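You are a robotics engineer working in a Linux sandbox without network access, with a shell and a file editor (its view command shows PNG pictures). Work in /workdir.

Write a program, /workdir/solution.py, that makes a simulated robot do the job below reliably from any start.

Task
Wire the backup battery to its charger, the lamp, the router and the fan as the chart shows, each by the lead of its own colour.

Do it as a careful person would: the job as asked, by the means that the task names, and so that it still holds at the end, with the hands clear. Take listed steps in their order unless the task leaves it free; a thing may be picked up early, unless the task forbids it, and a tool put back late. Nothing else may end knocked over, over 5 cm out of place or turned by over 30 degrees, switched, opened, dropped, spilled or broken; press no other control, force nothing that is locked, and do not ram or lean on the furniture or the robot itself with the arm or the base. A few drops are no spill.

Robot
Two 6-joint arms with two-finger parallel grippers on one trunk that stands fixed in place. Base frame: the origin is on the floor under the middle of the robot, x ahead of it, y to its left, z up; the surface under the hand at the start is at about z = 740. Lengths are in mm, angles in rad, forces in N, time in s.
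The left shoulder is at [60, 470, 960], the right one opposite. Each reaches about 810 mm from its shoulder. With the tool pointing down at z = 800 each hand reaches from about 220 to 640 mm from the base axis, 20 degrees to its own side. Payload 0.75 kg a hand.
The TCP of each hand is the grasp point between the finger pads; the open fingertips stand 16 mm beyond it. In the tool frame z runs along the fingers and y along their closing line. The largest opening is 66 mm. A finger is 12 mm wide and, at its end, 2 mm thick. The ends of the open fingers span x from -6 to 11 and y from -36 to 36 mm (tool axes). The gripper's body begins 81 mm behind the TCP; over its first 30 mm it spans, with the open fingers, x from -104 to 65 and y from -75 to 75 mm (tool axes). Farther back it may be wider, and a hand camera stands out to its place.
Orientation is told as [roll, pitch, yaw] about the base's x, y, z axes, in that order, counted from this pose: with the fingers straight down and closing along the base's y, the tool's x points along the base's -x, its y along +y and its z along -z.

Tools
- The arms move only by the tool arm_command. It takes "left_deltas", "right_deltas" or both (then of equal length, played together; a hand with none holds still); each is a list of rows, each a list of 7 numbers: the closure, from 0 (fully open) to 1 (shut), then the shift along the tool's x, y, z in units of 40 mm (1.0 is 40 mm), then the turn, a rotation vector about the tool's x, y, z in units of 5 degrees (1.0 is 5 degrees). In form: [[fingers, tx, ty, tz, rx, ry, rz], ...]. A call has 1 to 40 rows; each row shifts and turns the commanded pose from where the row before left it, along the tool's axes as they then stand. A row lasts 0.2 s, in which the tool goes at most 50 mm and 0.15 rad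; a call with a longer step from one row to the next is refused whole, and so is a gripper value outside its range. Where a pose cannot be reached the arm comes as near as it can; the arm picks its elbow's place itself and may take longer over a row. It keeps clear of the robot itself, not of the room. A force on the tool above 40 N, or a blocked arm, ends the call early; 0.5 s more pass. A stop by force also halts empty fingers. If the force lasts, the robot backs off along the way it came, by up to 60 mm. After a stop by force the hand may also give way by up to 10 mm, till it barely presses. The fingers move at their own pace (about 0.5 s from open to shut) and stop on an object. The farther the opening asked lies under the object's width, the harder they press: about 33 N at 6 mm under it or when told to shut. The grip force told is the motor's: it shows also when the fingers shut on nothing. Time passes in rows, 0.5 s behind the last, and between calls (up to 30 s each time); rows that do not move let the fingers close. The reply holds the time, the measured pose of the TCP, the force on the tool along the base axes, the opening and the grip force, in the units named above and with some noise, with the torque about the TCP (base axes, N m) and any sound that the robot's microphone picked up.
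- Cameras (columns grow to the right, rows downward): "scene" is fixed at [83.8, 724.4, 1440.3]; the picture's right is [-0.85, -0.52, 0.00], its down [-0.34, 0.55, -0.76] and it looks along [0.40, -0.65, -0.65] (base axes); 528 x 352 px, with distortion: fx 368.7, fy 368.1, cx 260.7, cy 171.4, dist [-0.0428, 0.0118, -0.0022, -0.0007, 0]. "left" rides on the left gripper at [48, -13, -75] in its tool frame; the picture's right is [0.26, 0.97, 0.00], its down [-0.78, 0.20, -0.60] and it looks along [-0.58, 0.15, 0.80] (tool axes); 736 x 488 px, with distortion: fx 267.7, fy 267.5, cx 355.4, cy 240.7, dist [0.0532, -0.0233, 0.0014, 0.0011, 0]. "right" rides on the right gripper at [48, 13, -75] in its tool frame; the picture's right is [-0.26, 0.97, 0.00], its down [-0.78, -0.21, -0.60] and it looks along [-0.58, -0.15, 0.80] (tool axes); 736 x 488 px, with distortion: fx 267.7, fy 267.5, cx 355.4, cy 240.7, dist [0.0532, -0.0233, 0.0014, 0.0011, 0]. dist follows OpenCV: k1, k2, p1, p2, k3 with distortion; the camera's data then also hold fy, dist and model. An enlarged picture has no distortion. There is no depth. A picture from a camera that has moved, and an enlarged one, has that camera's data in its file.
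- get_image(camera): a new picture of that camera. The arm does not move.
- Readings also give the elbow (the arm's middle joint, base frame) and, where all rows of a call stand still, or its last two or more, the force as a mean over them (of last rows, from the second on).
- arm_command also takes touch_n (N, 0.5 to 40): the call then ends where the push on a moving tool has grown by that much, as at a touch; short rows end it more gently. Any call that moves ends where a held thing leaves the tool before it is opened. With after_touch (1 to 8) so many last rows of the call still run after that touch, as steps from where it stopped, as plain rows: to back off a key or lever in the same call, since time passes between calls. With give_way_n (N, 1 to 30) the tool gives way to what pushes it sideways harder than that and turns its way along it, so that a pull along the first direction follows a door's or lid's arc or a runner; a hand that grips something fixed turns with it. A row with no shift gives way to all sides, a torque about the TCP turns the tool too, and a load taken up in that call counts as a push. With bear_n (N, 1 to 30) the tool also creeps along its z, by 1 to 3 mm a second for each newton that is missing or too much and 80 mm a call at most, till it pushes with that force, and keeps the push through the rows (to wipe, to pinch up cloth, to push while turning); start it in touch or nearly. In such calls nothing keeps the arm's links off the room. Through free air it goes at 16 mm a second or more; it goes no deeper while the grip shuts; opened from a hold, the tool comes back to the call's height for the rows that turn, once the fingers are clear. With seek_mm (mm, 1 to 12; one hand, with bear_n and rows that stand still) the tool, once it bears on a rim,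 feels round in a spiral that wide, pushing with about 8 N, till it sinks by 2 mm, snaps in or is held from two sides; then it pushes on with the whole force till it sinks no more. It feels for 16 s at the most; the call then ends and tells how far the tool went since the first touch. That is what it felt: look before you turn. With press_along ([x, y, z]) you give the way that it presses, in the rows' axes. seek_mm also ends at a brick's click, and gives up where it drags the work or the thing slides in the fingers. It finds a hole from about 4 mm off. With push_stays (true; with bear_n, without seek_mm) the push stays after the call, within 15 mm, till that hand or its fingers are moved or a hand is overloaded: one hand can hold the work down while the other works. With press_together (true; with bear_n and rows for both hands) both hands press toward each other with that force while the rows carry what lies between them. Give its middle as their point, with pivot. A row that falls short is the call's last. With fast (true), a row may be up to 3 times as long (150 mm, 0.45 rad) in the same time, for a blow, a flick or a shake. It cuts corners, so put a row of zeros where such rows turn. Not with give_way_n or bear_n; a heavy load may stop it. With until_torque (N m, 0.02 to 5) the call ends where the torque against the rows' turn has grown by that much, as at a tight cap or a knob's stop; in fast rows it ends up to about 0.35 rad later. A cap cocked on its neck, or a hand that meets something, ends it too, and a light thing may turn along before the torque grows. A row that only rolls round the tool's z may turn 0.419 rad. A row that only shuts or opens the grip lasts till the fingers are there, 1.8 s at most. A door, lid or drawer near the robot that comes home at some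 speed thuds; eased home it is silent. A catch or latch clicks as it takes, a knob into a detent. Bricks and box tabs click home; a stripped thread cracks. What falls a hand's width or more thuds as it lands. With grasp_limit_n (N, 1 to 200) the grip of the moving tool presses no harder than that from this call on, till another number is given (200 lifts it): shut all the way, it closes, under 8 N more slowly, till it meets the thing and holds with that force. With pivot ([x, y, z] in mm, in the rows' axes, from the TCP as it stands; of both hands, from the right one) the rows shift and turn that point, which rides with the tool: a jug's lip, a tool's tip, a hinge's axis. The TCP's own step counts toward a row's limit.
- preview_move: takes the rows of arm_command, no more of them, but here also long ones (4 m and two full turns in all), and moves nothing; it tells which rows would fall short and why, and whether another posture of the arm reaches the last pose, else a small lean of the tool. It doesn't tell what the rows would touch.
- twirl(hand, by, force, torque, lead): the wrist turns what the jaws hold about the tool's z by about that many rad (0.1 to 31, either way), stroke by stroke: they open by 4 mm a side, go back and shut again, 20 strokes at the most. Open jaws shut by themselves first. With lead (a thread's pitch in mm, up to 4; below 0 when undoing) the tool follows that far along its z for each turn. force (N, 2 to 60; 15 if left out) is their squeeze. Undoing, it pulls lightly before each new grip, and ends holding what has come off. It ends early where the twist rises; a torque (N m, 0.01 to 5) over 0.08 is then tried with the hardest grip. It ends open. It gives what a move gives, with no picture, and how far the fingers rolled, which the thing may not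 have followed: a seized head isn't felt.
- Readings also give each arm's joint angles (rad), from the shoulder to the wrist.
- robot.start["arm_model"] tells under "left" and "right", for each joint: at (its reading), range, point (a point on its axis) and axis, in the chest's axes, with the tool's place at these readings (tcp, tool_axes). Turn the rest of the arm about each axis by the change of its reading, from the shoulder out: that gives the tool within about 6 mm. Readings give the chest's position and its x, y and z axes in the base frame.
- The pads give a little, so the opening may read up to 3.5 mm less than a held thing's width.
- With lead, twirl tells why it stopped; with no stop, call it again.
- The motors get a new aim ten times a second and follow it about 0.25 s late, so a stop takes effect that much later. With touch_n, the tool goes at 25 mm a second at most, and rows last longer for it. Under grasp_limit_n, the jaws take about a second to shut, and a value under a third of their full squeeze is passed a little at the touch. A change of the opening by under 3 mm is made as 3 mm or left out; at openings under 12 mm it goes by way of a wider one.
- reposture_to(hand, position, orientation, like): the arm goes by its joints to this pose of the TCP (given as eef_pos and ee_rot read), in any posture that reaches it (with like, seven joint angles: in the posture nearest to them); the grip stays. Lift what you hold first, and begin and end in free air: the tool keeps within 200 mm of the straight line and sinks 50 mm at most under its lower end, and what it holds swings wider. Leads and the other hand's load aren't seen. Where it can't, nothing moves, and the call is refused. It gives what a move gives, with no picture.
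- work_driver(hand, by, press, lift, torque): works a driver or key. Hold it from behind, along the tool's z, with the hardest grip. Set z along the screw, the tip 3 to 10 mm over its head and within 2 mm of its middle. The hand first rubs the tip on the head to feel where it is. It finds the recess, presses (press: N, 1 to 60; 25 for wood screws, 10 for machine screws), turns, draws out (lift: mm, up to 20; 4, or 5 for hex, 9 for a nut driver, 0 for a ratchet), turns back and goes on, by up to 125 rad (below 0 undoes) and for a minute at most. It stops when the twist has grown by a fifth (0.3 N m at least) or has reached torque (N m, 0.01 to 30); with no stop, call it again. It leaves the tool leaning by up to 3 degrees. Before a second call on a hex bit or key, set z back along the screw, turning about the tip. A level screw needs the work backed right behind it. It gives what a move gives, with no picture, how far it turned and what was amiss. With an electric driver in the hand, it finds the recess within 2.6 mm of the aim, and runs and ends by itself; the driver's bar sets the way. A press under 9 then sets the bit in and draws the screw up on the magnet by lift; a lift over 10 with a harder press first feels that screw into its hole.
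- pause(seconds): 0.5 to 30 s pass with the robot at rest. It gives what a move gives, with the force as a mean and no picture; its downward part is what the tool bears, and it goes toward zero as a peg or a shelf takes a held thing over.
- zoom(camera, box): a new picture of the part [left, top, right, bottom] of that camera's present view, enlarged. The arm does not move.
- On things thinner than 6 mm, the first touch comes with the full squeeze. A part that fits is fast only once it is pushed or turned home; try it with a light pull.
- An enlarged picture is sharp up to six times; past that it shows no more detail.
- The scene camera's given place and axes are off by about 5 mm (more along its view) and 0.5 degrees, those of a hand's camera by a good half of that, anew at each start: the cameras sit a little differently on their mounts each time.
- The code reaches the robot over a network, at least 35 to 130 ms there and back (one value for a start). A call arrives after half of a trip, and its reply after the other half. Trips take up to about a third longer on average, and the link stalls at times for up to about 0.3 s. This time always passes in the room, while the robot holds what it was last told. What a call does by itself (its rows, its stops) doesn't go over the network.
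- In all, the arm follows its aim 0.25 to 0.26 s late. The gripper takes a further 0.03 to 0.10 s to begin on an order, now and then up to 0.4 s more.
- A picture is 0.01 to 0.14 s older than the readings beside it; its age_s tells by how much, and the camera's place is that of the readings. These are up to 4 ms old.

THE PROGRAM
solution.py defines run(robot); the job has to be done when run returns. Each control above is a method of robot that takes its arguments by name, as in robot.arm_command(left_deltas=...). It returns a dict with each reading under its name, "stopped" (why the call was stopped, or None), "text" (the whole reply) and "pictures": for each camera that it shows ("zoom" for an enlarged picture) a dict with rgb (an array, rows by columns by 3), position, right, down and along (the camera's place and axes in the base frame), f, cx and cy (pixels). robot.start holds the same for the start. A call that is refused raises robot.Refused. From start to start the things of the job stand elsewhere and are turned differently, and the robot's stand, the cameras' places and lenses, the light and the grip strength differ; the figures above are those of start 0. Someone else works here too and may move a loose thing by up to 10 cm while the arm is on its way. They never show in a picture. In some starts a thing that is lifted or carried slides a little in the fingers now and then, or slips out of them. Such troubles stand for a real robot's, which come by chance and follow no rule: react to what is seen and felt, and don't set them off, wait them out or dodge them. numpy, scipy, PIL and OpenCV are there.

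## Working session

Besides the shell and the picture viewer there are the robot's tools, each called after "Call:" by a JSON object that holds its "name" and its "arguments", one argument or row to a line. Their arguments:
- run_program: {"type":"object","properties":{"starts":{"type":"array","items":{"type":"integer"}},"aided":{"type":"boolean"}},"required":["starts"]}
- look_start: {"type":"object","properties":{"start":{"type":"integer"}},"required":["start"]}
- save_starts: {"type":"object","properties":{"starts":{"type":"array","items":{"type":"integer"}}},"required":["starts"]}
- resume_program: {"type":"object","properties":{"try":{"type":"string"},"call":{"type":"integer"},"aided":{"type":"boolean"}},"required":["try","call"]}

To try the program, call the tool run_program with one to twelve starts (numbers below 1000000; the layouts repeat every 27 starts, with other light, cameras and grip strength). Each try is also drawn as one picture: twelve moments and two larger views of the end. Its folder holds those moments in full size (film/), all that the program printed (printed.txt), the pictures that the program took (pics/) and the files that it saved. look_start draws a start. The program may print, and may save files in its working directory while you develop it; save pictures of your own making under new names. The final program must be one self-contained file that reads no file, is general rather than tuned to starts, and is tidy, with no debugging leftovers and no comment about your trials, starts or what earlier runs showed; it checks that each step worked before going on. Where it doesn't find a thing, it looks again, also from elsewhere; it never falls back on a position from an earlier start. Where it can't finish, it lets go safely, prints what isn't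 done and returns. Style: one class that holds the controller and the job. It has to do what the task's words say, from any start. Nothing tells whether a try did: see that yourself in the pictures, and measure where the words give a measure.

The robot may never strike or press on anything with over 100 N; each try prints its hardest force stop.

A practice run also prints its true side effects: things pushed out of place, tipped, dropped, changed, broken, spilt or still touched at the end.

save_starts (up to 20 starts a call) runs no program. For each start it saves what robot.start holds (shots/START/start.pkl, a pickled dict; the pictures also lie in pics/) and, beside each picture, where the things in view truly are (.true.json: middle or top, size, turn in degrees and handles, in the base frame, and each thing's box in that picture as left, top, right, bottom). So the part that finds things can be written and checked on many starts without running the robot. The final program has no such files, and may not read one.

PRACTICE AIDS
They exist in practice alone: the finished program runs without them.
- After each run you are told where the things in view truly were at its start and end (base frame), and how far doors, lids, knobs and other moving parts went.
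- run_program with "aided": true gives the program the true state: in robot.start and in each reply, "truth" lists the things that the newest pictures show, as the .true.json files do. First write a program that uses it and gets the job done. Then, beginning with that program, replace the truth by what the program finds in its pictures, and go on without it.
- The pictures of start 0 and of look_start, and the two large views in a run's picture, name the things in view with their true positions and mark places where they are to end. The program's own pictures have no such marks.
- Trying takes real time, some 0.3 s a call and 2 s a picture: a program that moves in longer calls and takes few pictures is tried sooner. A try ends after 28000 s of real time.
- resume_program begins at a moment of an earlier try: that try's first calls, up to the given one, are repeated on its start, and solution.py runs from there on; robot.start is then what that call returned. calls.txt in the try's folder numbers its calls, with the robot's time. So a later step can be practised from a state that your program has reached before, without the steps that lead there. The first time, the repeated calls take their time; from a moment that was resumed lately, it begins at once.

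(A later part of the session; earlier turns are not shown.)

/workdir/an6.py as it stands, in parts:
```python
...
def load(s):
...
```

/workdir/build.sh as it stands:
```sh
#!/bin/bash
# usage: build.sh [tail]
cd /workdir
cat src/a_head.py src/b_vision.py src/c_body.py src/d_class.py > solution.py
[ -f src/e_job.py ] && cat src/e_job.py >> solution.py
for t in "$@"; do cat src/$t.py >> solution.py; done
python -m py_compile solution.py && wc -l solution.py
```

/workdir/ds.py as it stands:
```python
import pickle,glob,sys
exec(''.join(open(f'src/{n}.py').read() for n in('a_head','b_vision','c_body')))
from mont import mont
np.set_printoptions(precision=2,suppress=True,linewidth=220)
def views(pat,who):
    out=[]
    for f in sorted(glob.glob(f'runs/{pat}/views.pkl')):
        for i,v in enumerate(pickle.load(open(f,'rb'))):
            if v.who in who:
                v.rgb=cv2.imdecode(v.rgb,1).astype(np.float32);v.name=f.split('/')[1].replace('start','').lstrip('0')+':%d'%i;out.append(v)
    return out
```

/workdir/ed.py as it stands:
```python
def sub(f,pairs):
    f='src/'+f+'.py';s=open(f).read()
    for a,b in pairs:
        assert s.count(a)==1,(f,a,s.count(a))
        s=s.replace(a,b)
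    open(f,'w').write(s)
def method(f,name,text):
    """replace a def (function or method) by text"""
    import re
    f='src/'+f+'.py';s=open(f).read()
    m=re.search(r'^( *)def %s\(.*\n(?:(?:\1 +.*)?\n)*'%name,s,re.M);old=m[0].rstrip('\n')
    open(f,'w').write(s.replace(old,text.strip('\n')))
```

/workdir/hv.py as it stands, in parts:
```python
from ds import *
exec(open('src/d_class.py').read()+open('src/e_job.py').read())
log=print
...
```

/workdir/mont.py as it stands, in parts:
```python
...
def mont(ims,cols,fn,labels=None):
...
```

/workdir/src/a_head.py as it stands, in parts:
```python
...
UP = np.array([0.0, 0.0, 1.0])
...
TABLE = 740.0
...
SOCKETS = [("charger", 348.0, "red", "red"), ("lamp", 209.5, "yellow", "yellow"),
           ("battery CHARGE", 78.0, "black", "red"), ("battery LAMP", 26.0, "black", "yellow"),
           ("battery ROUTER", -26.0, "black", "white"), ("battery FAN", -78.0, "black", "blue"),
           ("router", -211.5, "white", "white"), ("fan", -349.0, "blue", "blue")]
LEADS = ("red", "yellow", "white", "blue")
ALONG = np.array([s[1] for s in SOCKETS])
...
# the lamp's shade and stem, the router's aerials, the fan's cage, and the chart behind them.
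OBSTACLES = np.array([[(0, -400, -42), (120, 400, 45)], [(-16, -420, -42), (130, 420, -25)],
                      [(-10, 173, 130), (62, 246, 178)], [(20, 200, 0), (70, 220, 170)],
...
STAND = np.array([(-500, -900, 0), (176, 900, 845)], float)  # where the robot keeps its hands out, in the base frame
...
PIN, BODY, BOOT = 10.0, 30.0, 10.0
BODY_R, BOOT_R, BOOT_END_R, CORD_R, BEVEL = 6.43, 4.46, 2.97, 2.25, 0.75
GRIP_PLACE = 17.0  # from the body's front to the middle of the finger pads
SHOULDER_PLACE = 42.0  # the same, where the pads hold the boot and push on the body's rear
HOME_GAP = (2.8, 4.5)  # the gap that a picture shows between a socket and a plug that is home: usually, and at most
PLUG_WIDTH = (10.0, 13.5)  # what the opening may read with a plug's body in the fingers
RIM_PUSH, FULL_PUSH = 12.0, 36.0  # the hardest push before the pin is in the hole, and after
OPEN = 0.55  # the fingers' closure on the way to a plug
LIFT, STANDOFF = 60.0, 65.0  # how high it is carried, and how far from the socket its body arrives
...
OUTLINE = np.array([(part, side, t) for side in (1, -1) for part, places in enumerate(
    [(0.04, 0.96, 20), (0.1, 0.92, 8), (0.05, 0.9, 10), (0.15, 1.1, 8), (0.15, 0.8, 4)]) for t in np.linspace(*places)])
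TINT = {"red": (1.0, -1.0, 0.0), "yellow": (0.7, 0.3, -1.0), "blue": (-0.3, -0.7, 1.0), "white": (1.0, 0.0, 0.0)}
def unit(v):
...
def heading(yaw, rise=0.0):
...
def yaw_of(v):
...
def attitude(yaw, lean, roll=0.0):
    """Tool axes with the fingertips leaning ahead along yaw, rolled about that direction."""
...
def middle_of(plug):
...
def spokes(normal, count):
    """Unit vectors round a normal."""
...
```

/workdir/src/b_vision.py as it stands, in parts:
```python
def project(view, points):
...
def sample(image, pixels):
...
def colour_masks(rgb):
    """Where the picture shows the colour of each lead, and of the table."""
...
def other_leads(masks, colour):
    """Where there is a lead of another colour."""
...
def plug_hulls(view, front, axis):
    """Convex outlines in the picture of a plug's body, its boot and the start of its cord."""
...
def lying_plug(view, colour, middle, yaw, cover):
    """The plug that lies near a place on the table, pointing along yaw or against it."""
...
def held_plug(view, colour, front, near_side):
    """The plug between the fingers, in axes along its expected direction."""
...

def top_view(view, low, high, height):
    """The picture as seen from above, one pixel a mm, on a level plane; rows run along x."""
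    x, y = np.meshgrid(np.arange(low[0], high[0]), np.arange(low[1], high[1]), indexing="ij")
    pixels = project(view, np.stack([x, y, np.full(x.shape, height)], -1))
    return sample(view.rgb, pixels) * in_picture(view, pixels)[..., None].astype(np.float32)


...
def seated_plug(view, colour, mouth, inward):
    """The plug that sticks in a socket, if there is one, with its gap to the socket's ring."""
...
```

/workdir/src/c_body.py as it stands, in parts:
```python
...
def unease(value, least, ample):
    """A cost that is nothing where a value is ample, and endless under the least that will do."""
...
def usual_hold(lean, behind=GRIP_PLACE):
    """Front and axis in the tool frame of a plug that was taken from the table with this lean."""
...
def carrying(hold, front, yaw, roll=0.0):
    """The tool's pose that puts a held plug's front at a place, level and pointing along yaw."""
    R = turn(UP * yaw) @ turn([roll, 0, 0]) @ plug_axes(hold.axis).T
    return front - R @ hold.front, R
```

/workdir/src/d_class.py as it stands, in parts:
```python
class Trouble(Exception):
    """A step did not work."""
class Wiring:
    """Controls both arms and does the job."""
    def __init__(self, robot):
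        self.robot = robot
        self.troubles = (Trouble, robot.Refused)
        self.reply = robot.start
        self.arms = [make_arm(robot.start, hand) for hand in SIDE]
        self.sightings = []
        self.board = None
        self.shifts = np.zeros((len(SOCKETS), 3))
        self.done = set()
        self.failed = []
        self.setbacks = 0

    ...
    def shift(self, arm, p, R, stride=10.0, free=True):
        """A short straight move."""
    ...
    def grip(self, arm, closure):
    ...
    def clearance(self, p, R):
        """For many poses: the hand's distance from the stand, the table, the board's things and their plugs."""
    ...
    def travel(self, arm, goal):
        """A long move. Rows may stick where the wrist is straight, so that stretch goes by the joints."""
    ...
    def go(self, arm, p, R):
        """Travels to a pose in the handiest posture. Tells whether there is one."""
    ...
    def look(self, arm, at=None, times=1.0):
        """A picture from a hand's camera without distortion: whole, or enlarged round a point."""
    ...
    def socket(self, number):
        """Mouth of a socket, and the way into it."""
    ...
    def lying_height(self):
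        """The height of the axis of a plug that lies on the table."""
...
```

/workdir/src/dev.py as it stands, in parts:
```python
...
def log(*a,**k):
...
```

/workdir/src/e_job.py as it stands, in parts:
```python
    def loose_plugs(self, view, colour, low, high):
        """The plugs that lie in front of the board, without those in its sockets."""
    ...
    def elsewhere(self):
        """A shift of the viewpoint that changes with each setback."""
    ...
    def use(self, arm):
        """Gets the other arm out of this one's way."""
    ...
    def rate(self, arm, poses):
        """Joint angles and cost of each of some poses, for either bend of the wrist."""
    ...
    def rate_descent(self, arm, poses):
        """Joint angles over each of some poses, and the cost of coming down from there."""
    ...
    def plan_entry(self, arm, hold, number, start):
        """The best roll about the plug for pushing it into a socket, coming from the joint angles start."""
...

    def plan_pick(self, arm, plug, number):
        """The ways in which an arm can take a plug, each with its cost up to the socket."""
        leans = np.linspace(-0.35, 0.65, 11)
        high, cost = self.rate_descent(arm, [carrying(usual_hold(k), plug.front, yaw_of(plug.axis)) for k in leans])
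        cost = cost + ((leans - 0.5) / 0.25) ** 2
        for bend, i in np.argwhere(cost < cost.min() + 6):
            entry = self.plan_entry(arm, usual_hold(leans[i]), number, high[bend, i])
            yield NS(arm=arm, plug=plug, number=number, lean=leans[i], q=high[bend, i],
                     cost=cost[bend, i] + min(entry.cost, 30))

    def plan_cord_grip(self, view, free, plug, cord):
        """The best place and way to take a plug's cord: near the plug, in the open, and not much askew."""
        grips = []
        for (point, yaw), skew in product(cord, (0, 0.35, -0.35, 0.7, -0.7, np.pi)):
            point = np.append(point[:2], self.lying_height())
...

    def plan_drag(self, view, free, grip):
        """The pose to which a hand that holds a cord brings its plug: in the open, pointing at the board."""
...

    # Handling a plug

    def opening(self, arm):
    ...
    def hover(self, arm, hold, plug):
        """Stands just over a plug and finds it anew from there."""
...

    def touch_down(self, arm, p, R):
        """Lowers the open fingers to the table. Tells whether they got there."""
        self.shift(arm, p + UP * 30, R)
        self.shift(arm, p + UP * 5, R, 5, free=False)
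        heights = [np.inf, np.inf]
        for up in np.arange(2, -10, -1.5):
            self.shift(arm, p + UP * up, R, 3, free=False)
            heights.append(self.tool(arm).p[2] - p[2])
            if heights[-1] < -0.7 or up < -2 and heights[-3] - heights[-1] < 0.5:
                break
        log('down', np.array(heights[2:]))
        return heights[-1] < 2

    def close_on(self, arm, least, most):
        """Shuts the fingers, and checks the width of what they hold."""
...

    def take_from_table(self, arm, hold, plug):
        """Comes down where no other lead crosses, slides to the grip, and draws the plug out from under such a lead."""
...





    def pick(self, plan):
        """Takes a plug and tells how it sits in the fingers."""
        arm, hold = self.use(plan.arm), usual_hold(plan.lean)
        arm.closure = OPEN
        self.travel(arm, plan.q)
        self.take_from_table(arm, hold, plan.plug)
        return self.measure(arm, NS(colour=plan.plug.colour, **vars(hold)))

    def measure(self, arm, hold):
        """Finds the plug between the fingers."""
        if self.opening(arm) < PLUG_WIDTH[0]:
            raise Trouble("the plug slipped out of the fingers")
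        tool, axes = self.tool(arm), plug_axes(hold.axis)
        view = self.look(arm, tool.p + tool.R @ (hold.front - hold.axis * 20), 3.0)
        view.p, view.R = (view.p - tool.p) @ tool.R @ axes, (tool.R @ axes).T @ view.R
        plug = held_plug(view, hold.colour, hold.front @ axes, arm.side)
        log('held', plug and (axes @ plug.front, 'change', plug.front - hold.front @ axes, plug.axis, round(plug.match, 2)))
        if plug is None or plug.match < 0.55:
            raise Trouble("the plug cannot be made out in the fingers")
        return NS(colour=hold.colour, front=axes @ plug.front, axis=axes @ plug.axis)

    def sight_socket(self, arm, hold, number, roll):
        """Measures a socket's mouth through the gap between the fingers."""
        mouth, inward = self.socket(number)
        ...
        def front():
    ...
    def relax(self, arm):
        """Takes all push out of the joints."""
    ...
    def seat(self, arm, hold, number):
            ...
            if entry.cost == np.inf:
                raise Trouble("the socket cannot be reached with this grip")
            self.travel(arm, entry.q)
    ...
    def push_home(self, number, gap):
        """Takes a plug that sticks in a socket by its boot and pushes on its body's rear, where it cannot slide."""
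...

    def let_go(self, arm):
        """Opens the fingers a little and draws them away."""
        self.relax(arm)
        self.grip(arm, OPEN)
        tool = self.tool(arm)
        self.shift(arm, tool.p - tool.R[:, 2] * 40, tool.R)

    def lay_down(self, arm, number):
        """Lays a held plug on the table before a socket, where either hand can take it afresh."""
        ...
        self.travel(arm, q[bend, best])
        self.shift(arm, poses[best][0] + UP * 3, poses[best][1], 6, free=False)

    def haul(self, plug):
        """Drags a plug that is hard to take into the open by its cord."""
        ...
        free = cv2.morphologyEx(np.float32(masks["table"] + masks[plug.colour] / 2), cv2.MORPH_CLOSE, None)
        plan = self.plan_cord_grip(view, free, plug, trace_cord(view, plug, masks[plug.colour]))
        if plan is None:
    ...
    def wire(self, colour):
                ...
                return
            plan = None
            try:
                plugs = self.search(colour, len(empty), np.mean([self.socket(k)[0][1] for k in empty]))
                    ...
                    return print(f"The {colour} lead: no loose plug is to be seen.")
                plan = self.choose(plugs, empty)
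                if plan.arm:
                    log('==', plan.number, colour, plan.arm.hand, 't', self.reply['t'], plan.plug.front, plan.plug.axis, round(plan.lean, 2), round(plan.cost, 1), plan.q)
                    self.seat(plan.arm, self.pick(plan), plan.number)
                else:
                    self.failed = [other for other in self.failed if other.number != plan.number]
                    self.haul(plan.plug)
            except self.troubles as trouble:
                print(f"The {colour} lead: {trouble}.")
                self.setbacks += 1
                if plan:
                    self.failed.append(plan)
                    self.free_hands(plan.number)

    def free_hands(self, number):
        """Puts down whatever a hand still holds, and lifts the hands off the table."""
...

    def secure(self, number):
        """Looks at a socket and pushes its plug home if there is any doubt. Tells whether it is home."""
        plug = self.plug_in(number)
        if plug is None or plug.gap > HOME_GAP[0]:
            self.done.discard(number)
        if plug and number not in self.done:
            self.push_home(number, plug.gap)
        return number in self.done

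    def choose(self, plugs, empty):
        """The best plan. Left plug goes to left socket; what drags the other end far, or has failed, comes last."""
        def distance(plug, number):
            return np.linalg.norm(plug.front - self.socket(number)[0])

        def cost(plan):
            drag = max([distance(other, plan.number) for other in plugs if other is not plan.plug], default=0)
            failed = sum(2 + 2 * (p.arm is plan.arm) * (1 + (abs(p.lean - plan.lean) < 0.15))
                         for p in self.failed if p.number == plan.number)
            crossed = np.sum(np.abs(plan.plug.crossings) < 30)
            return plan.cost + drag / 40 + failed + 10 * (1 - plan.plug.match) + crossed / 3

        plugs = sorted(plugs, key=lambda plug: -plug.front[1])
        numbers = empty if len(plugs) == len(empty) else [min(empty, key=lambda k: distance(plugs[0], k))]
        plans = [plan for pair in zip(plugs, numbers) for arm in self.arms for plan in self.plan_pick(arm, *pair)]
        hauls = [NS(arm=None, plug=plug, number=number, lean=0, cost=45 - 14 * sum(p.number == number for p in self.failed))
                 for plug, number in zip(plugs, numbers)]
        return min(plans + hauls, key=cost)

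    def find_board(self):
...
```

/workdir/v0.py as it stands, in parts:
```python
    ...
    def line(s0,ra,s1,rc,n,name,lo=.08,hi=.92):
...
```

View /workdir/tmp/a.png

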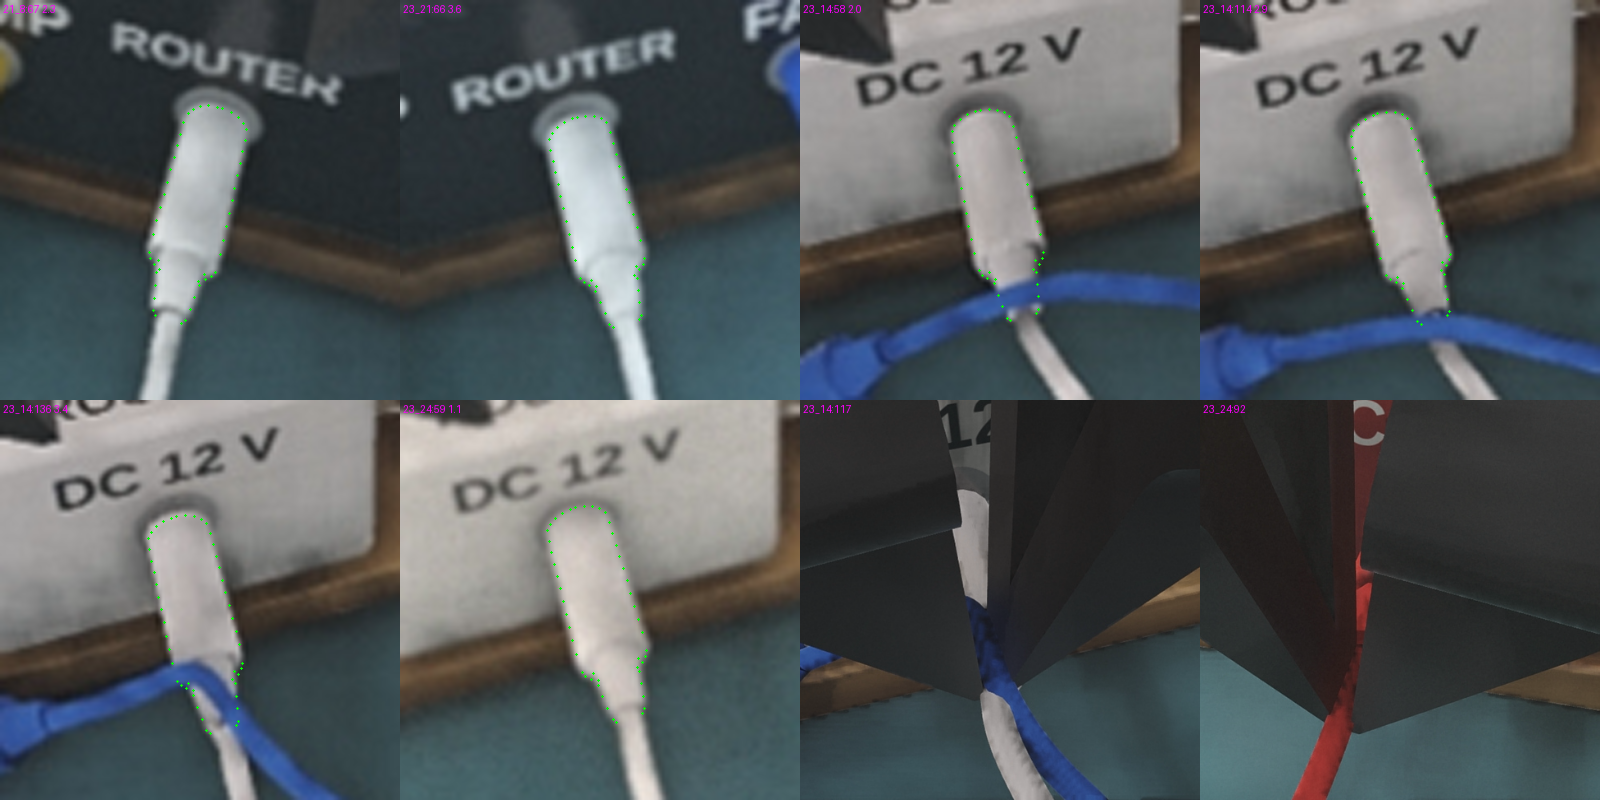

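```bash
cd /workdir && grep -c 'heard' runs/023_start21/log.txt; grep heard runs/023_start21/log.txt | tr '\n' ' '; python - <<'E'
from ed import *
method('b_vision','clutter','')
method('b_vision','trace_cord','''def table_map(views, plug, level):
    """Points along a plug's cord, and a function that tells how much free table there is round a place."""
    low = plug.front[:2] - [330, 230]
    seen = [colour_masks(top_view(view, low, low + 460, level)) for view in views]
    masks = {name: np.any([each[name] for each in seen], axis=0) for name in seen[0]}
    own, others = masks[plug.colour], other_leads(masks, plug.colour) > 0
    # The way from the plug to each cell: short along its cord, longer under other leads.
    toll = np.select([own, others], [1.1, 1.6], 12).astype(np.float32)
    length = np.full(own.shape, 999, np.float32)
    length[330, 230] = 0
    for _ in range(260):
        length = np.minimum(length, cv2.erode(length, None) + toll)
    unknown = cv2.morphologyEx(np.uint8(~masks["table"] & ~own), cv2.MORPH_OPEN, np.ones((9, 9), np.uint8))
    room = cv2.distanceTransform(np.uint8(~(others | (unknown > 0) | own & (length > 280))), cv2.DIST_L2, 5)
    cells, lengths, depths = np.argwhere(own), length[own], cv2.GaussianBlur(np.float32(own), (0, 0), 2)[own]
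    cord = []
    for place in range(55, 250, 10):
        best = np.argmax(depths * (np.abs(lengths - place) < 4))
        near = (np.linalg.norm(cells - cells[best], axis=1) < 12) & (np.abs(lengths - place) < 20)
        if near.sum() > 50:
            way = -np.cov(cells[near].T, lengths[near])[2, :2]
            cord.append(NS(point=np.append(cells[best] + low, level), yaw=yaw_of(way), length=place))
    return cord, lambda points: sample(room, (points[..., :2] - low)[..., ::-1])
''')
method('e_job','plan_cord_grip','''    def plan_drag(self, plug, number, place, room):
        """Where to pull a place on the cord, so that its plug trails into the open and points at the board."""
        mouth, inward = self.socket(number)
        ends = place.point - [heading(self.board[3] + angle) * far
                              for angle in np.linspace(-1.4, 1.4, 15) for far in range(40, 141, 20)]
        towards = unit((plug.front - ends) * [1, 1, 0])
        fronts = ends + towards * place.length
        cost = (unease(room(np.linspace(place.point, ends, 12)).min(0), 9, 22)
                + 2 * unease(room(np.linspace(fronts, fronts - towards * BODY, 4)).min(0), -5, 30)
                + 2 * unease((mouth - fronts) @ inward, 0, 75) + 10 * (1 - towards @ inward)
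                + unease(np.sum((plug.front - fronts) * towards, 1), 5, 25) + unease(ends[:, 0] - STAND[1, 0], 75, 130)
                + np.linalg.norm(mouth - fronts, axis=1) / 60)
        best = cost.argmin()
        return NS(end=ends[best], yaw=yaw_of(towards[best]),
                  cost=cost[best] + 2 * unease(room(place.point[None])[0], 16, 32) + place.length / 40)
''')
s=open('src/e_job.py').read()
i=s.index('    def plan_drag(self, view');j=s.index('    # Handling a plug')
s=s[:i]+'''    def plan_haul(self, plug, number, cord, room):
        """The best arm, grip on the cord and end of the pull."""
        options = []
        for place in cord:
            drag = self.plan_drag(plug, number, place, room)
            for skew, lean in product((0, 0.4, -0.4, np.pi), (0.0, 0.25)):
                yaw, hold = place.yaw + skew, usual_hold(lean, 0)
                swing = np.clip(np.sin(drag.yaw - place.yaw - np.sin(skew)), -0.7, 0.7)
                options.append(NS(first=carrying(hold, place.point, yaw), cost=drag.cost + 6 * np.sin(skew) ** 2,
                                  last=carrying(hold, drag.end + UP * 8, yaw + swing)))
        plans = []
        for arm in self.arms if options else ():
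            first, cost = self.rate_descent(arm, [option.first for option in options])
            last, more = self.rate(arm, [option.last for option in options])
            cost += more / 2 + unease(-np.abs(last - first).max(2), -2, -1) + [option.cost for option in options]
            plans += [(cost[bend, i], arm, first[bend, i], options[i]) for bend, i in np.argwhere(cost < np.inf)]
        if not plans:
            raise Trouble("its cord lies where no hand can take it")
        log('haul cost', min(plan[0] for plan in plans))
        return min(plans, key=lambda plan: plan[0])[1:]

'''+s[j:]
open('src/e_job.py','w').write(s)
method('e_job','haul','''    def haul(self, plug, number):
        """Draws a plug that is hard to take into the open by its cord."""
        arm, views = self.use(self.arms[int(plug.front[1] < 0)]), []
        for back, lean in ((60, 0.2), (150, 0.05), (210, -0.2)):
            spot = [max(self.socket(number)[0][0] - back, 300), plug.front[1], TABLE + 210]
            self.go(arm, self.elsewhere() + spot, attitude(self.board[3], lean))
            views.append(self.look(arm))
        arm, q, drag = self.plan_haul(plug, number, *table_map(views, plug, self.lying_height()))
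        log('haul', arm.hand, 't', self.reply['t'], plug.front, plug.axis, drag.first[0], drag.last[0], q)
        self.use(arm).closure = NARROW
        self.travel(arm, q)
        self.touch_down(arm, *drag.first)
        self.close_on(arm, 1, 7)
        self.shift(arm, drag.first[0] + UP * 15, drag.first[1], 3, free=False)
        self.shift(arm, *drag.last, 6, free=False)
        self.let_go(arm)
''')
method('e_job','touch_down','''    def touch_down(self, arm, p, R):
        """Lowers the open fingers to the table."""
        self.shift(arm, p + UP * 30, R)
        self.shift(arm, p + UP * 5, R, 5, free=False)
        heights = [np.inf, np.inf]
        for up in np.arange(2, -10, -1.5):
            self.shift(arm, p + UP * up, R, 3, free=False)
            heights.append(self.tool(arm).p[2] - p[2])
            if heights[-1] < -0.7 or up < -2 and (heights[-3] - heights[-1] < 0.5 or heights[-1] > 5):
                break
        log('down', np.array(heights[2:]))
        if heights[-1] > 3.5:
            raise Trouble("something lies under the fingers")
''')
method('e_job','take_from_table','''    def take(self, arm, hold, plug):
        """Comes down where no other lead crosses, slides to the grip, and draws the plug from under such a lead."""
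        crossed, plug = plug.crossings, self.hover(arm, hold, plug)
        ahead, offset = heading(yaw_of(plug.axis)), landing(crossed) or 0
        p, R = carrying(hold, np.append(plug.front[:2], self.lying_height()), yaw_of(ahead))
        self.touch_down(arm, p + ahead * offset, R)
        if offset:
            self.shift(arm, p + UP, R, 3, free=False)
            self.shift(arm, p - UP, R, 3, free=False)
        log('cross', crossed[[0, -1]] if len(crossed) else '', -offset, self.tool(arm).p - p)
        self.close_on(arm, *PLUG_WIDTH)
        if np.sum(crossed > offset) > 1:
            p = p - ahead * np.clip(self.clearance((p - ahead * 45)[None], R[None])[0] + 35, 10, 45)
            self.shift(arm, p + UP * 2, R, 5, free=False)
        self.shift(arm, p + UP * LIFT, R)
''')
sub('b_vision',[('''def table_map(''','''def landing(crossed):
    """How far ahead of a plug's grip the fingers can come down between other leads; None if nowhere."""
    return next((offset for offset in (0, 5, -5, 10, 15, 20) if np.sum(np.abs(crossed - offset + 3) < 15) < 3), None)


def table_map('''),
('''def top_view(''','''def is_caught(view, plug):
    """Whether another lead lies across a plug in the fingers."""
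    body = cv2.fillConvexPoly(np.zeros(view.rgb.shape[:2], np.uint8),
                              np.int32(plug_hulls(view, plug.front, plug.axis)[0]), 1) > 0
    masks = colour_masks(view.rgb)
    return max(masks[other][body].mean() for other in TINT if other != plug.colour)


def top_view(''')])
method('e_job','let_go','''    def let_go(self, arm):
        """Opens the fingers a little and draws them away, to above all cords."""
        self.relax(arm)
        self.grip(arm, OPEN)
        tool = self.tool(arm)
        self.shift(arm, tool.p - tool.R[:, 2] * 40 + UP * max(0, TABLE + 55 - tool.p[2]), tool.R)
''')
method('e_job','free_hands','''    def free_hands(self):
        """Puts down whatever a hand still holds, clear of the board, and lifts the hands off the table."""
        inward = heading(self.board[3])
        for arm in self.arms:
            if arm.closure == 1 and self.opening(arm) > 1:
                tool = self.tool(arm)
                spot = tool.p - inward * max(0, 90 - (self.board[:3] - tool.p) @ inward)
                with suppress(*self.troubles):
                    self.shift(arm, spot, tool.R, 5, free=False)
                    self.shift(arm, np.append(spot[:2], self.lying_height() + 22), tool.R, 5, free=False)
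            if arm.closure == 1 or self.tool(arm).p[2] < TABLE + 70:
                with suppress(*self.troubles):
                    self.let_go(arm)
''')
method('e_job','plug_in','''    def gap_at(self, number):
        """How far a plug stands out of a socket, seen from either side if in doubt; None if it holds no plug."""
        mouth, inward = self.socket(number)
        arm, gaps = self.use(self.arms[int(mouth[1] < 0)]), []
        for aside in (0, 40, -40):
            if self.go(arm, mouth - inward * 75 + [0, aside, 135], attitude(self.board[3], 0.35)):
                plug = seated_plug(self.look(arm, mouth - inward * 20, 2.0), SOCKETS[number][3], mouth, inward)
                gaps += [plug.gap] if plug else []
                log('seen', number, plug and (round(float(plug.match), 2), round(float(plug.gap), 1)))
            if gaps and max(gaps) < HOME_GAP[0]:
                break
        return np.median(gaps) if gaps else None
''')
method('e_job','secure','''    def secure(self, number):
        """Looks at a socket and pushes its plug home if there is any doubt. Tells whether it is home."""
        gap = self.gap_at(number)
        if gap is None or gap > HOME_GAP[0]:
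            self.done.discard(number)
        if gap is not None and number not in self.done:
            self.push_home(number, gap)
        return number in self.done
''')
method('e_job','choose','''    def choose(self, plugs, empty):
        """The best next step: a way to take a plug or, as a plan without an arm, a haul. Left plug, left socket."""
        def distance(plug, number):
            return np.linalg.norm(plug.front - self.socket(number)[0])

        plugs = sorted(plugs, key=lambda plug: -plug.front[1])
        numbers = empty if len(plugs) == len(empty) else [min(empty, key=lambda k: distance(plugs[0], k))]
        plans = []
        for plug, number in zip(plugs, numbers):
            tried = [plan for plan in self.tried if plan.number == number]
            plans.append(NS(arm=None, plug=plug, number=number, cost=30 + sum(-8 if t.arm else 12 for t in tried)))
            drag = max([distance(other, number) for other in plugs if other is not plug], default=0)
            hindrance = 60 if landing(plug.crossings) is None else np.sum(np.abs(plug.crossings) < 30) / 3
            for plan in (plan for arm in self.arms for plan in self.plan_pick(arm, plug, number)):
                again = sum(2 + 2 * (t.arm is plan.arm) * (1 + (abs(t.lean - plan.lean) < 0.15)) for t in tried if t.arm)
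                plan.cost += drag / 40 + hindrance + again + 10 * (1 - plug.match)
                plans.append(plan)
        return min(plans, key=lambda plan: plan.cost)
''')
sub('e_job',[('self.take_from_table(','self.take('),('min(entry.cost, 30)','min(entry.cost, 15)'),
('''                    self.failed = [other for other in self.failed if other.number != plan.number]
                    self.haul(plan.plug)
''','''                    self.haul(plan.plug, plan.number)
'''),
('''                if plan:
                    self.failed.append(plan)
                    self.free_hands(plan.number)
''','''                self.free_hands()
'''),('''            plan = None
''',''),
('''                plan = self.choose(plugs, empty)
''','''                plan = self.choose(plugs, empty)
                self.tried.append(plan)
'''),
('''                raise Trouble("the socket cannot be reached with this grip")''','''                return self.lay_down(arm, number)'''),
('''        self.shift(arm, poses[best][0] + UP * 3, poses[best][1], 6, free=False)
''','''        self.shift(arm, poses[best][0] + UP * 3, poses[best][1], 6, free=False)
        self.let_go(arm)
'''),
])
sub('d_class',[('self.failed = []','self.tried = []')])
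sub('a_head',[("OPEN = 0.55  # the fingers' closure on the way to a plug","OPEN, NARROW = 0.55, 0.64  # the fingers' closure on the way to a plug, and to a cord"),
('SHOULDER_PLACE = 42.0','SHOULDER_PLACE = 37.0'),('(2.8, 4.5)','(1.9, 3.5)')])
E
cat > cv_.py <<'E'
from ds import *
out=[]
for v in views('02[0-3]_start*',['measure']):
    if not v.marks: continue
    col=v.hp[0];P=v.marks[0][0][np.isin(OUTLINE[:,0],(0,2,3))]
    body=cv2.fillConvexPoly(np.zeros(v.rgb.shape[:2],np.uint8),cv2.convexHull(np.int32(P)),1)>0
    m=colour_masks(v.rgb)
    out.append(max((round(float(m[o][body].mean()),3),v.name,col,o) for o in TINT if o!=col))
print(len(out),sorted(out)[::-1][:25])
E
python cv_.py
```

```text
8
   >> t=126 heard: snap    >> t=197 heard: snap    >> t=265 heard: snap    >> t=335 heard: snap    >> t=408 heard: snap    >> t=474 heard: snap    >> t=541 heard: snap    >> t=704 heard: snap 394 [(0.349, '21_7:39', 'yellow', 'red'), (0.316, '20_1:41', 'yellow', 'red'), (0.251, '21_7:38', 'yellow', 'red'), (0.245, '23_23:67', 'blue', 'yellow'), (0.219, '21_1:57', 'blue', 'white'), (0.207, '22_18:62', 'blue', 'white'), (0.198, '20_1:45', 'yellow', 'red'), (0.195, '21_10:64', 'blue', 'white'), (0.191, '20_1:42', 'yellow', 'red'), (0.116, '20_1:76', 'blue', 'white'), (0.097, '20_1:77', 'blue', 'white'), (0.084, '23_23:70', 'blue', 'red'), (0.061, '23_14:170', 'blue', 'white'), (0.009, '23_24:49', 'blue', 'white'), (0.007, '20_16:65', 'blue', 'white'), (0.006, '21_11:92', 'blue', 'white'), (0.005, '21_5:67', 'blue', 'white'), (0.005, '21_10:58', 'blue', 'white'), (0.005, '20_16:66', 'blue', 'white'), (0.005, '20_10:65', 'blue', 'white'), (0.003, '23_24:50', 'blue', 'white'), (0.003, '23_23:18', 'red', 'white'), (0.003, '23_20:58', 'blue', 'white'), (0.003, '23_14:39', 'white',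 'blue'), (0.003, '23_14:38', 'white', 'blue')]
```

```bash
cd /workdir && python - <<'E'
from mont import *
import glob
F=[glob.glob('runs/%03d_start%d/ov/%03d_*'%a)[0] for a in [(21,7,38),(21,7,39),(21,1,57),(21,1,58),(22,18,62),(21,10,64),(20,1,76),(23,23,70),(20,1,41)]]
mont([np.array(Image.open(f).resize((450,300),Image.LANCZOS)) for f in F],3,'tmp/a.png',[f[5:] for f in F])
E
```

```text
(no output)
```

View /workdir/tmp/a.png

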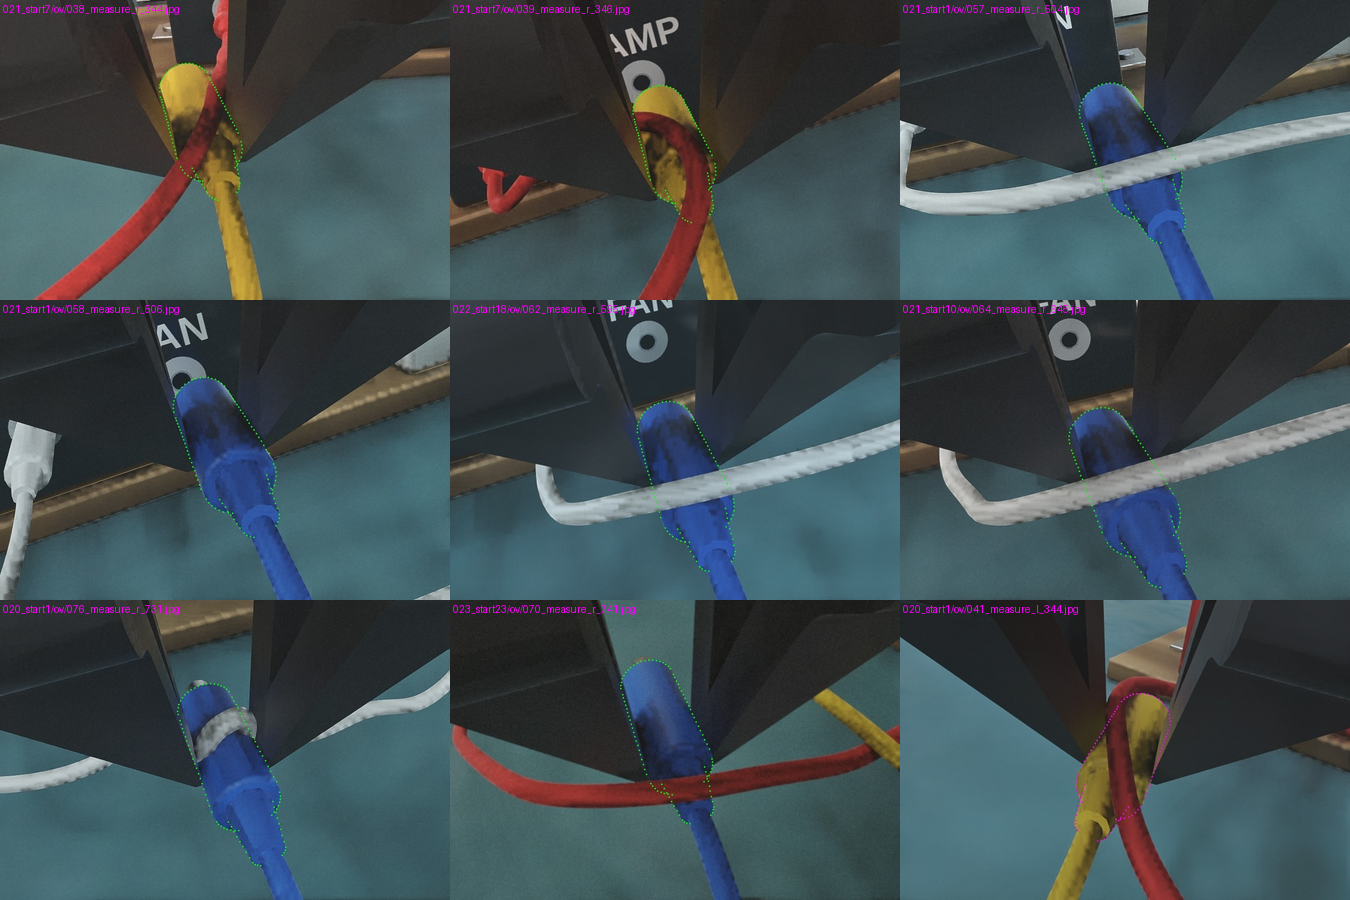

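```bash
cd /workdir && python - <<'E'
from ed import *
method('b_vision','is_caught','''def share_covered(view, plug):
    """How much of the front of a held plug lies under another lead."""
    rims = project(view, plug.front + spokes(plug.axis, 24) * BODY_R - np.outer([0, 6] * 12, plug.axis))
    front = cv2.fillConvexPoly(np.zeros(view.rgb.shape[:2], np.uint8), cv2.convexHull(np.int32(rims)), 1)
    masks = colour_masks(view.rgb)
    return max(np.sum(masks[other] * front) for other in LEADS if other != plug.colour) / max(1, front.sum())
''')
sub('e_job',[('''            raise Trouble("the plug cannot be made out in the fingers")
''','''            raise Trouble("the plug cannot be made out in the fingers")
        if share_covered(view, plug) > 0.08:
            raise Trouble("another lead is caught in the fingers")
'''),
('''            hindrance = 60 if landing(plug.crossings) is None else np.sum(np.abs(plug.crossings) < 30) / 3
''',''),('drag / 40 + hindrance + again','drag / 40 + self.hindrance(plug, number) + again'),
('''    def plan_drag(''','''    def hindrance(self, plug, number):
        """The cost of other leads that lie across a plug, or that its cord would hook on the way to a socket."""
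        if landing(plug.crossings) is None:
            return 60
        along = (plug.front - self.board[:3]) @ heading(self.board[3] + np.pi / 2)
        between = sum((ALONG[k] - along) * (ALONG[k] - ALONG[number]) < 0 for k in self.done)
        return 33 if between > 1 and len(plug.crossings) else np.sum(np.abs(plug.crossings) < 30) / 3

    def plan_drag(''')])
E
./build.sh dev
cat > cv_.py <<'E'
from ds import *
for r,ns in (('021_start7',(38,39)),('021_start1',(57,)),('022_start18',(62,)),('021_start10',(64,)),('020_start1',(41,76)),('023_start23',(67,70))):
    for v in views(r,['measure']):
        if int(v.name.split(':')[1]) in ns: print(v.name,share_covered(v,held_plug(v,*v.hp)))
E
python cv_.py
cat > hv.py <<'E'
from ds import *
import time
exec(open('src/d_class.py').read()+open('src/e_job.py').read())
log=print
ims=[]
for r,s,ii,c,n in eval(sys.argv[1]):
    V=[v for v in views('%03d_start%d'%(r,s),['search','haul']) if int(v.name.split(':')[1]) in ii];v=V[0]
    st=pickle.load(open('shots/%d/start.pkl'%(s%27),'rb'))
    W=Wiring(NS(start=st,Refused=KeyError))
    W.board=np.r_[(v.sockets[3][0]+v.sockets[4][0])/2,yaw_of(v.sockets[0][1])];W.done=v.done
    P=[p for v in V for p in W.loose_plugs(v,c,(160,v.tool.p[1]-280),(660,v.tool.p[1]+280)) if p.match>.7];plug=min(P,key=lambda p:np.linalg.norm(p.front-W.socket(n)[0]))
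    t=time.time();cord,room=table_map(V,plug,W.lying_height())
    low=plug.front[:2]-[330,230]
    im=np.max([top_view(v,low,low+459.5,W.lying_height()) for v in V],0)
    g=np.stack(np.meshgrid(np.arange(460),np.arange(460),indexing='ij'),-1)+low
    im=(im*(0.7+np.minimum(room(g),30)[...,None]/50)).clip(0,255).astype(np.uint8)
    I=lambda x:tuple(int(a) for a in (x[:2]-low)[::-1])
    for q in cord: cv2.line(im,I(q.point),I(q.point+5*heading(q.yaw)),(0,255,0),1)
    try:
        arm,q,d=W.plan_haul(plug,n,cord,room);print(s,arm.hand,d.first[0],d.last[0],time.time()-t)
        for (a,A),col in ((d.first,(255,0,255)),(d.last,(255,128,0))):
            for sg in(1,-1): cv2.line(im,I(a+A@[-6,12*sg,16]),I(a+A@[11,12*sg,16]),col,2)
    except Trouble as e: print(s,e)
    ims.append(im[::-1,::-1])
mont(ims,3,'tmp/a.png',['']*len(ims))
E
ls runs/023_start21/ov | sed -n 55,59p; ls runs/023_start13/ov | sed -n 20,30p | tr '\n' ' '
python hv.py "[(23,14,(54,55,56,57),'blue',7),(22,14,(59,60,61),'blue',7),(22,20,(61,),'blue',5),(22,13,(43,44,45),'yellow',3),(23,23,(59,60,61,65),'blue',5),(23,21,(54,55),'blue',5),(22,13,(22,),'red',2),(21,7,(34,35,36),'yellow',3),(23,14,(66,67,68,69,70),'blue',7)]"
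```

```text
1329 solution.py
21_7:38 0.12300716688606114
21_7:39 0.33737864077669905
21_1:57 0.0075076783073598
22_18:62 0.00023649048125812936
21_10:64 0.030179188934297392
20_1:41 0.22358626093770406
20_1:76 0.28195818204582446
23_23:67 0.05511328842620943
23_23:70 0.0
054_search_r_555.jpg
055_haul_r_557.jpg
056_search_r_589.jpg
057_haul_r_591.jpg
058_search_r_631.jpg
019_measure_l_102.jpg 020_sight_socket_l_105.jpg 021_search_l_143.jpg 022_hover_l_153.jpg 023_search_l_194.jpg 024_hover_l_200.jpg 025_search_l_235.jpg 026_hover_l_245.jpg 027_search_l_285.jpg 028_haul_l_287.jpg 029_search_l_327.jpg haul cost 7.045207128583147
14 right [ 398.36 -223.13  755.87] [ 299.44 -291.36  763.87] 0.6942093372344971
haul cost 6.661655185057822
14 right [ 455.39 -237.36  757.92] [ 340.05 -317.06  765.92] 0.8236308097839355
haul cost 6.6216705545073635
20 left [435.65 111.05 758.38] [392.91  20.44 766.38] 0.7211527824401855
haul cost 14.683503859142435
13 left [480.02  76.42 757.93] [409.45 114.36 765.93] 0.5217368602752686
haul cost 5.719490046636724
23 right [409.18 -54.28 758.61] [311.56 -32.32 766.61] 0.8642740249633789
21 its cord lies where no hand can take it
13 its cord lies where no hand can take it
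7 its cord lies where no hand can take it
haul cost 13.545207112289928
14 right [ 405.71 -287.05  755.87] [ 326.78 -301.48  763.87] 0.7995996475219727
```

View /workdir/tmp/a.png

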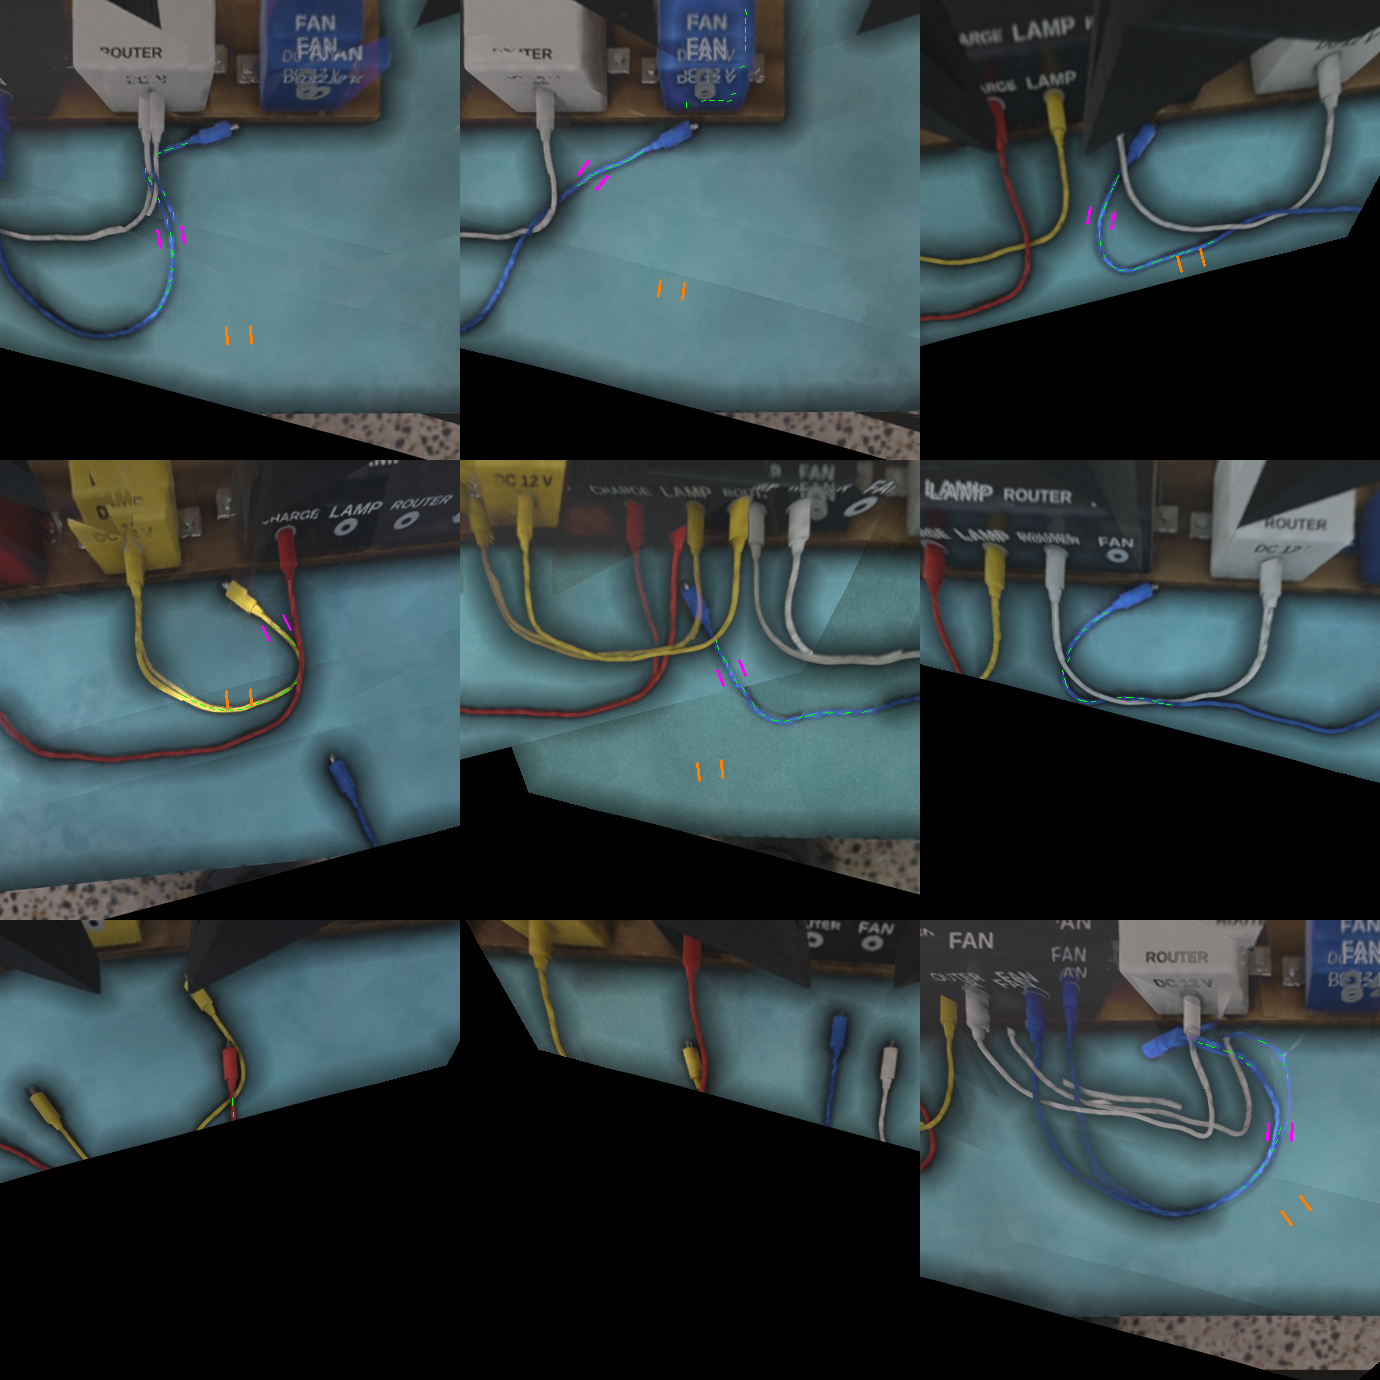

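```bash
cd /workdir && python - <<'E'
from ed import *
sub('b_vision',[('def table_map(views, plug, level):','def table_map(views, plug, level, mouth, inward):'),
('''    own, others = masks[plug.colour], other_leads(masks, plug.colour) > 0
''','''    before_board = (np.dstack(np.indices(masks["table"].shape)) + low - mouth[:2]) @ inward[:2] < -5
    own, others = masks[plug.colour] & before_board, other_leads(masks, plug.colour) > 0
'''),('low = plug.front[:2] - [330, 230]','low = np.round(plug.front[:2]) - [330, 230]')])
sub('a_head',[('[(-16, -420, -42), (130, 420, -25)]','[(-10, -420, -42), (130, 420, -8)]')])
sub('c_body',[('''    return front - R @ hold.front, R
''','''    return front - R @ hold.front, R


def taking(plug, lean, skew):
    """The tool's pose for taking a plug, which the fingers turn by skew as they shut."""
    return carrying(usual_hold(lean, 0), plug.front - plug.axis * GRIP_PLACE, yaw_of(plug.axis) + skew)
''')])
method('e_job','plan_pick','''    def plan_pick(self, arm, plug, number):
        """The ways in which an arm can take a plug, each with its cost up to the socket."""
        to_board = np.sign(self.board[3] - yaw_of(plug.axis))
        grips = np.array(list(product(np.linspace(-0.35, 0.65, 11), to_board * np.array([0, 0.25, 0.5]))))
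        high, cost = self.rate_descent(arm, [taking(plug, *grip) for grip in grips])
        cost = cost + ((grips[:, 0] - 0.5) / 0.25) ** 2 + 10 * np.abs(grips[:, 1])
        for bend, i in np.argwhere(cost < cost.min() + 6):
            entry = self.plan_entry(arm, usual_hold(grips[i, 0]), number, high[bend, i])
            yield NS(arm=arm, plug=plug, number=number, lean=grips[i, 0], skew=grips[i, 1], q=high[bend, i],
                     cost=cost[bend, i] + min(entry.cost, 15))
''')
method('e_job','hover','''    def hover(self, plan):
        """Stands just over a plug and finds it anew from there."""
        plug, (p, R) = plan.plug, taking(plan.plug, plan.lean, plan.skew)
        self.shift(plan.arm, p + UP * 30, R)
        view = self.look(plan.arm)
        cover = other_leads(colour_masks(view.rgb), plug.colour)
        fresh = lying_plug(view, plug.colour, middle_of(plug), yaw_of(plug.axis), cover)
        log('hover', fresh and (fresh.front, 'moved', middle_of(fresh) - middle_of(plug), round(fresh.match, 2)))
        if not fresh or fresh.match < 0.6 or fresh.axis @ plug.axis < 0.9:
            raise Trouble("the plug is not where it was seen")
        return fresh
''')
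method('e_job','take','')
method('e_job','pick','''    def pick(self, plan):
        """Takes a plug, keeping clear of any lead that crosses it, and tells how it sits in the fingers."""
        arm, crossed = self.use(plan.arm), plan.plug.crossings
        arm.closure = OPEN
        self.travel(arm, plan.q)
        plug = self.hover(plan)
        p, R = taking(plug, plan.lean, plan.skew)
        p[2] += self.lying_height() - middle_of(plug)[2]
        ahead, offset = heading(yaw_of(plug.axis)), landing(crossed) or 0
        self.touch_down(arm, p + ahead * offset, R)
        if offset:
            self.shift(arm, p + UP, R, 3, free=False)
            self.shift(arm, p - UP, R, 3, free=False)
        log('cross', crossed[[0, -1]] if len(crossed) else '', -offset, self.tool(arm).p - p, 'skew', plan.skew)
        self.close_on(arm, *PLUG_WIDTH)
        if np.sum(crossed > offset) > 1:
            # Another lead crosses ahead of the fingers: the plug is drawn out from under it.
            p = p - ahead * np.clip(self.clearance((p - ahead * 45)[None], R[None])[0] + 35, 10, 45)
            self.shift(arm, p + UP * 2, R, 5, free=False)
        inward = heading(self.board[3])
        self.shift(arm, p + UP * LIFT - inward * max(0, 50 - (self.board[:3] - p) @ inward), R)
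        return self.measure(arm, NS(colour=plug.colour, **vars(usual_hold(plan.lean))))
''')
sub('e_job',[('''        arm, q, drag = self.plan_haul(plug, number, *table_map(views, plug, self.lying_height()))
''','''        cord, room = table_map(views, plug, self.lying_height(), *self.socket(number))
        arm, q, drag = self.plan_haul(plug, number, cord, room)
'''),('range(40, 141, 20)','range(30, 141, 20)'),('share_covered(view, plug) > 0.08','share_covered(view, plug) > 0.05')])
import re
for f in ('b_vision','e_job'):
    s=open(f'src/{f}.py').read()
    s=re.sub(r'\n{3,}(?=    )','\n\n',s);s=re.sub(r'\n{4,}','\n\n\n',s);open(f'src/{f}.py','w').write(s)
E
sed -i "s/print('\\\\n'.join(l\[:110\]/print('\\\\n'.join(l[:70]/" src/dev.py; tail -2 src/dev.py; ./build.sh dev
```

```text
        open('log.txt','w').write(f.getvalue());dump()
        print('\n'.join(l[:70] for l in f.getvalue().split('\n') if l.startswith(('The','DONE','Not','All')) or ('>>' in l and 'snap' not in l)))
1330 solution.py
```

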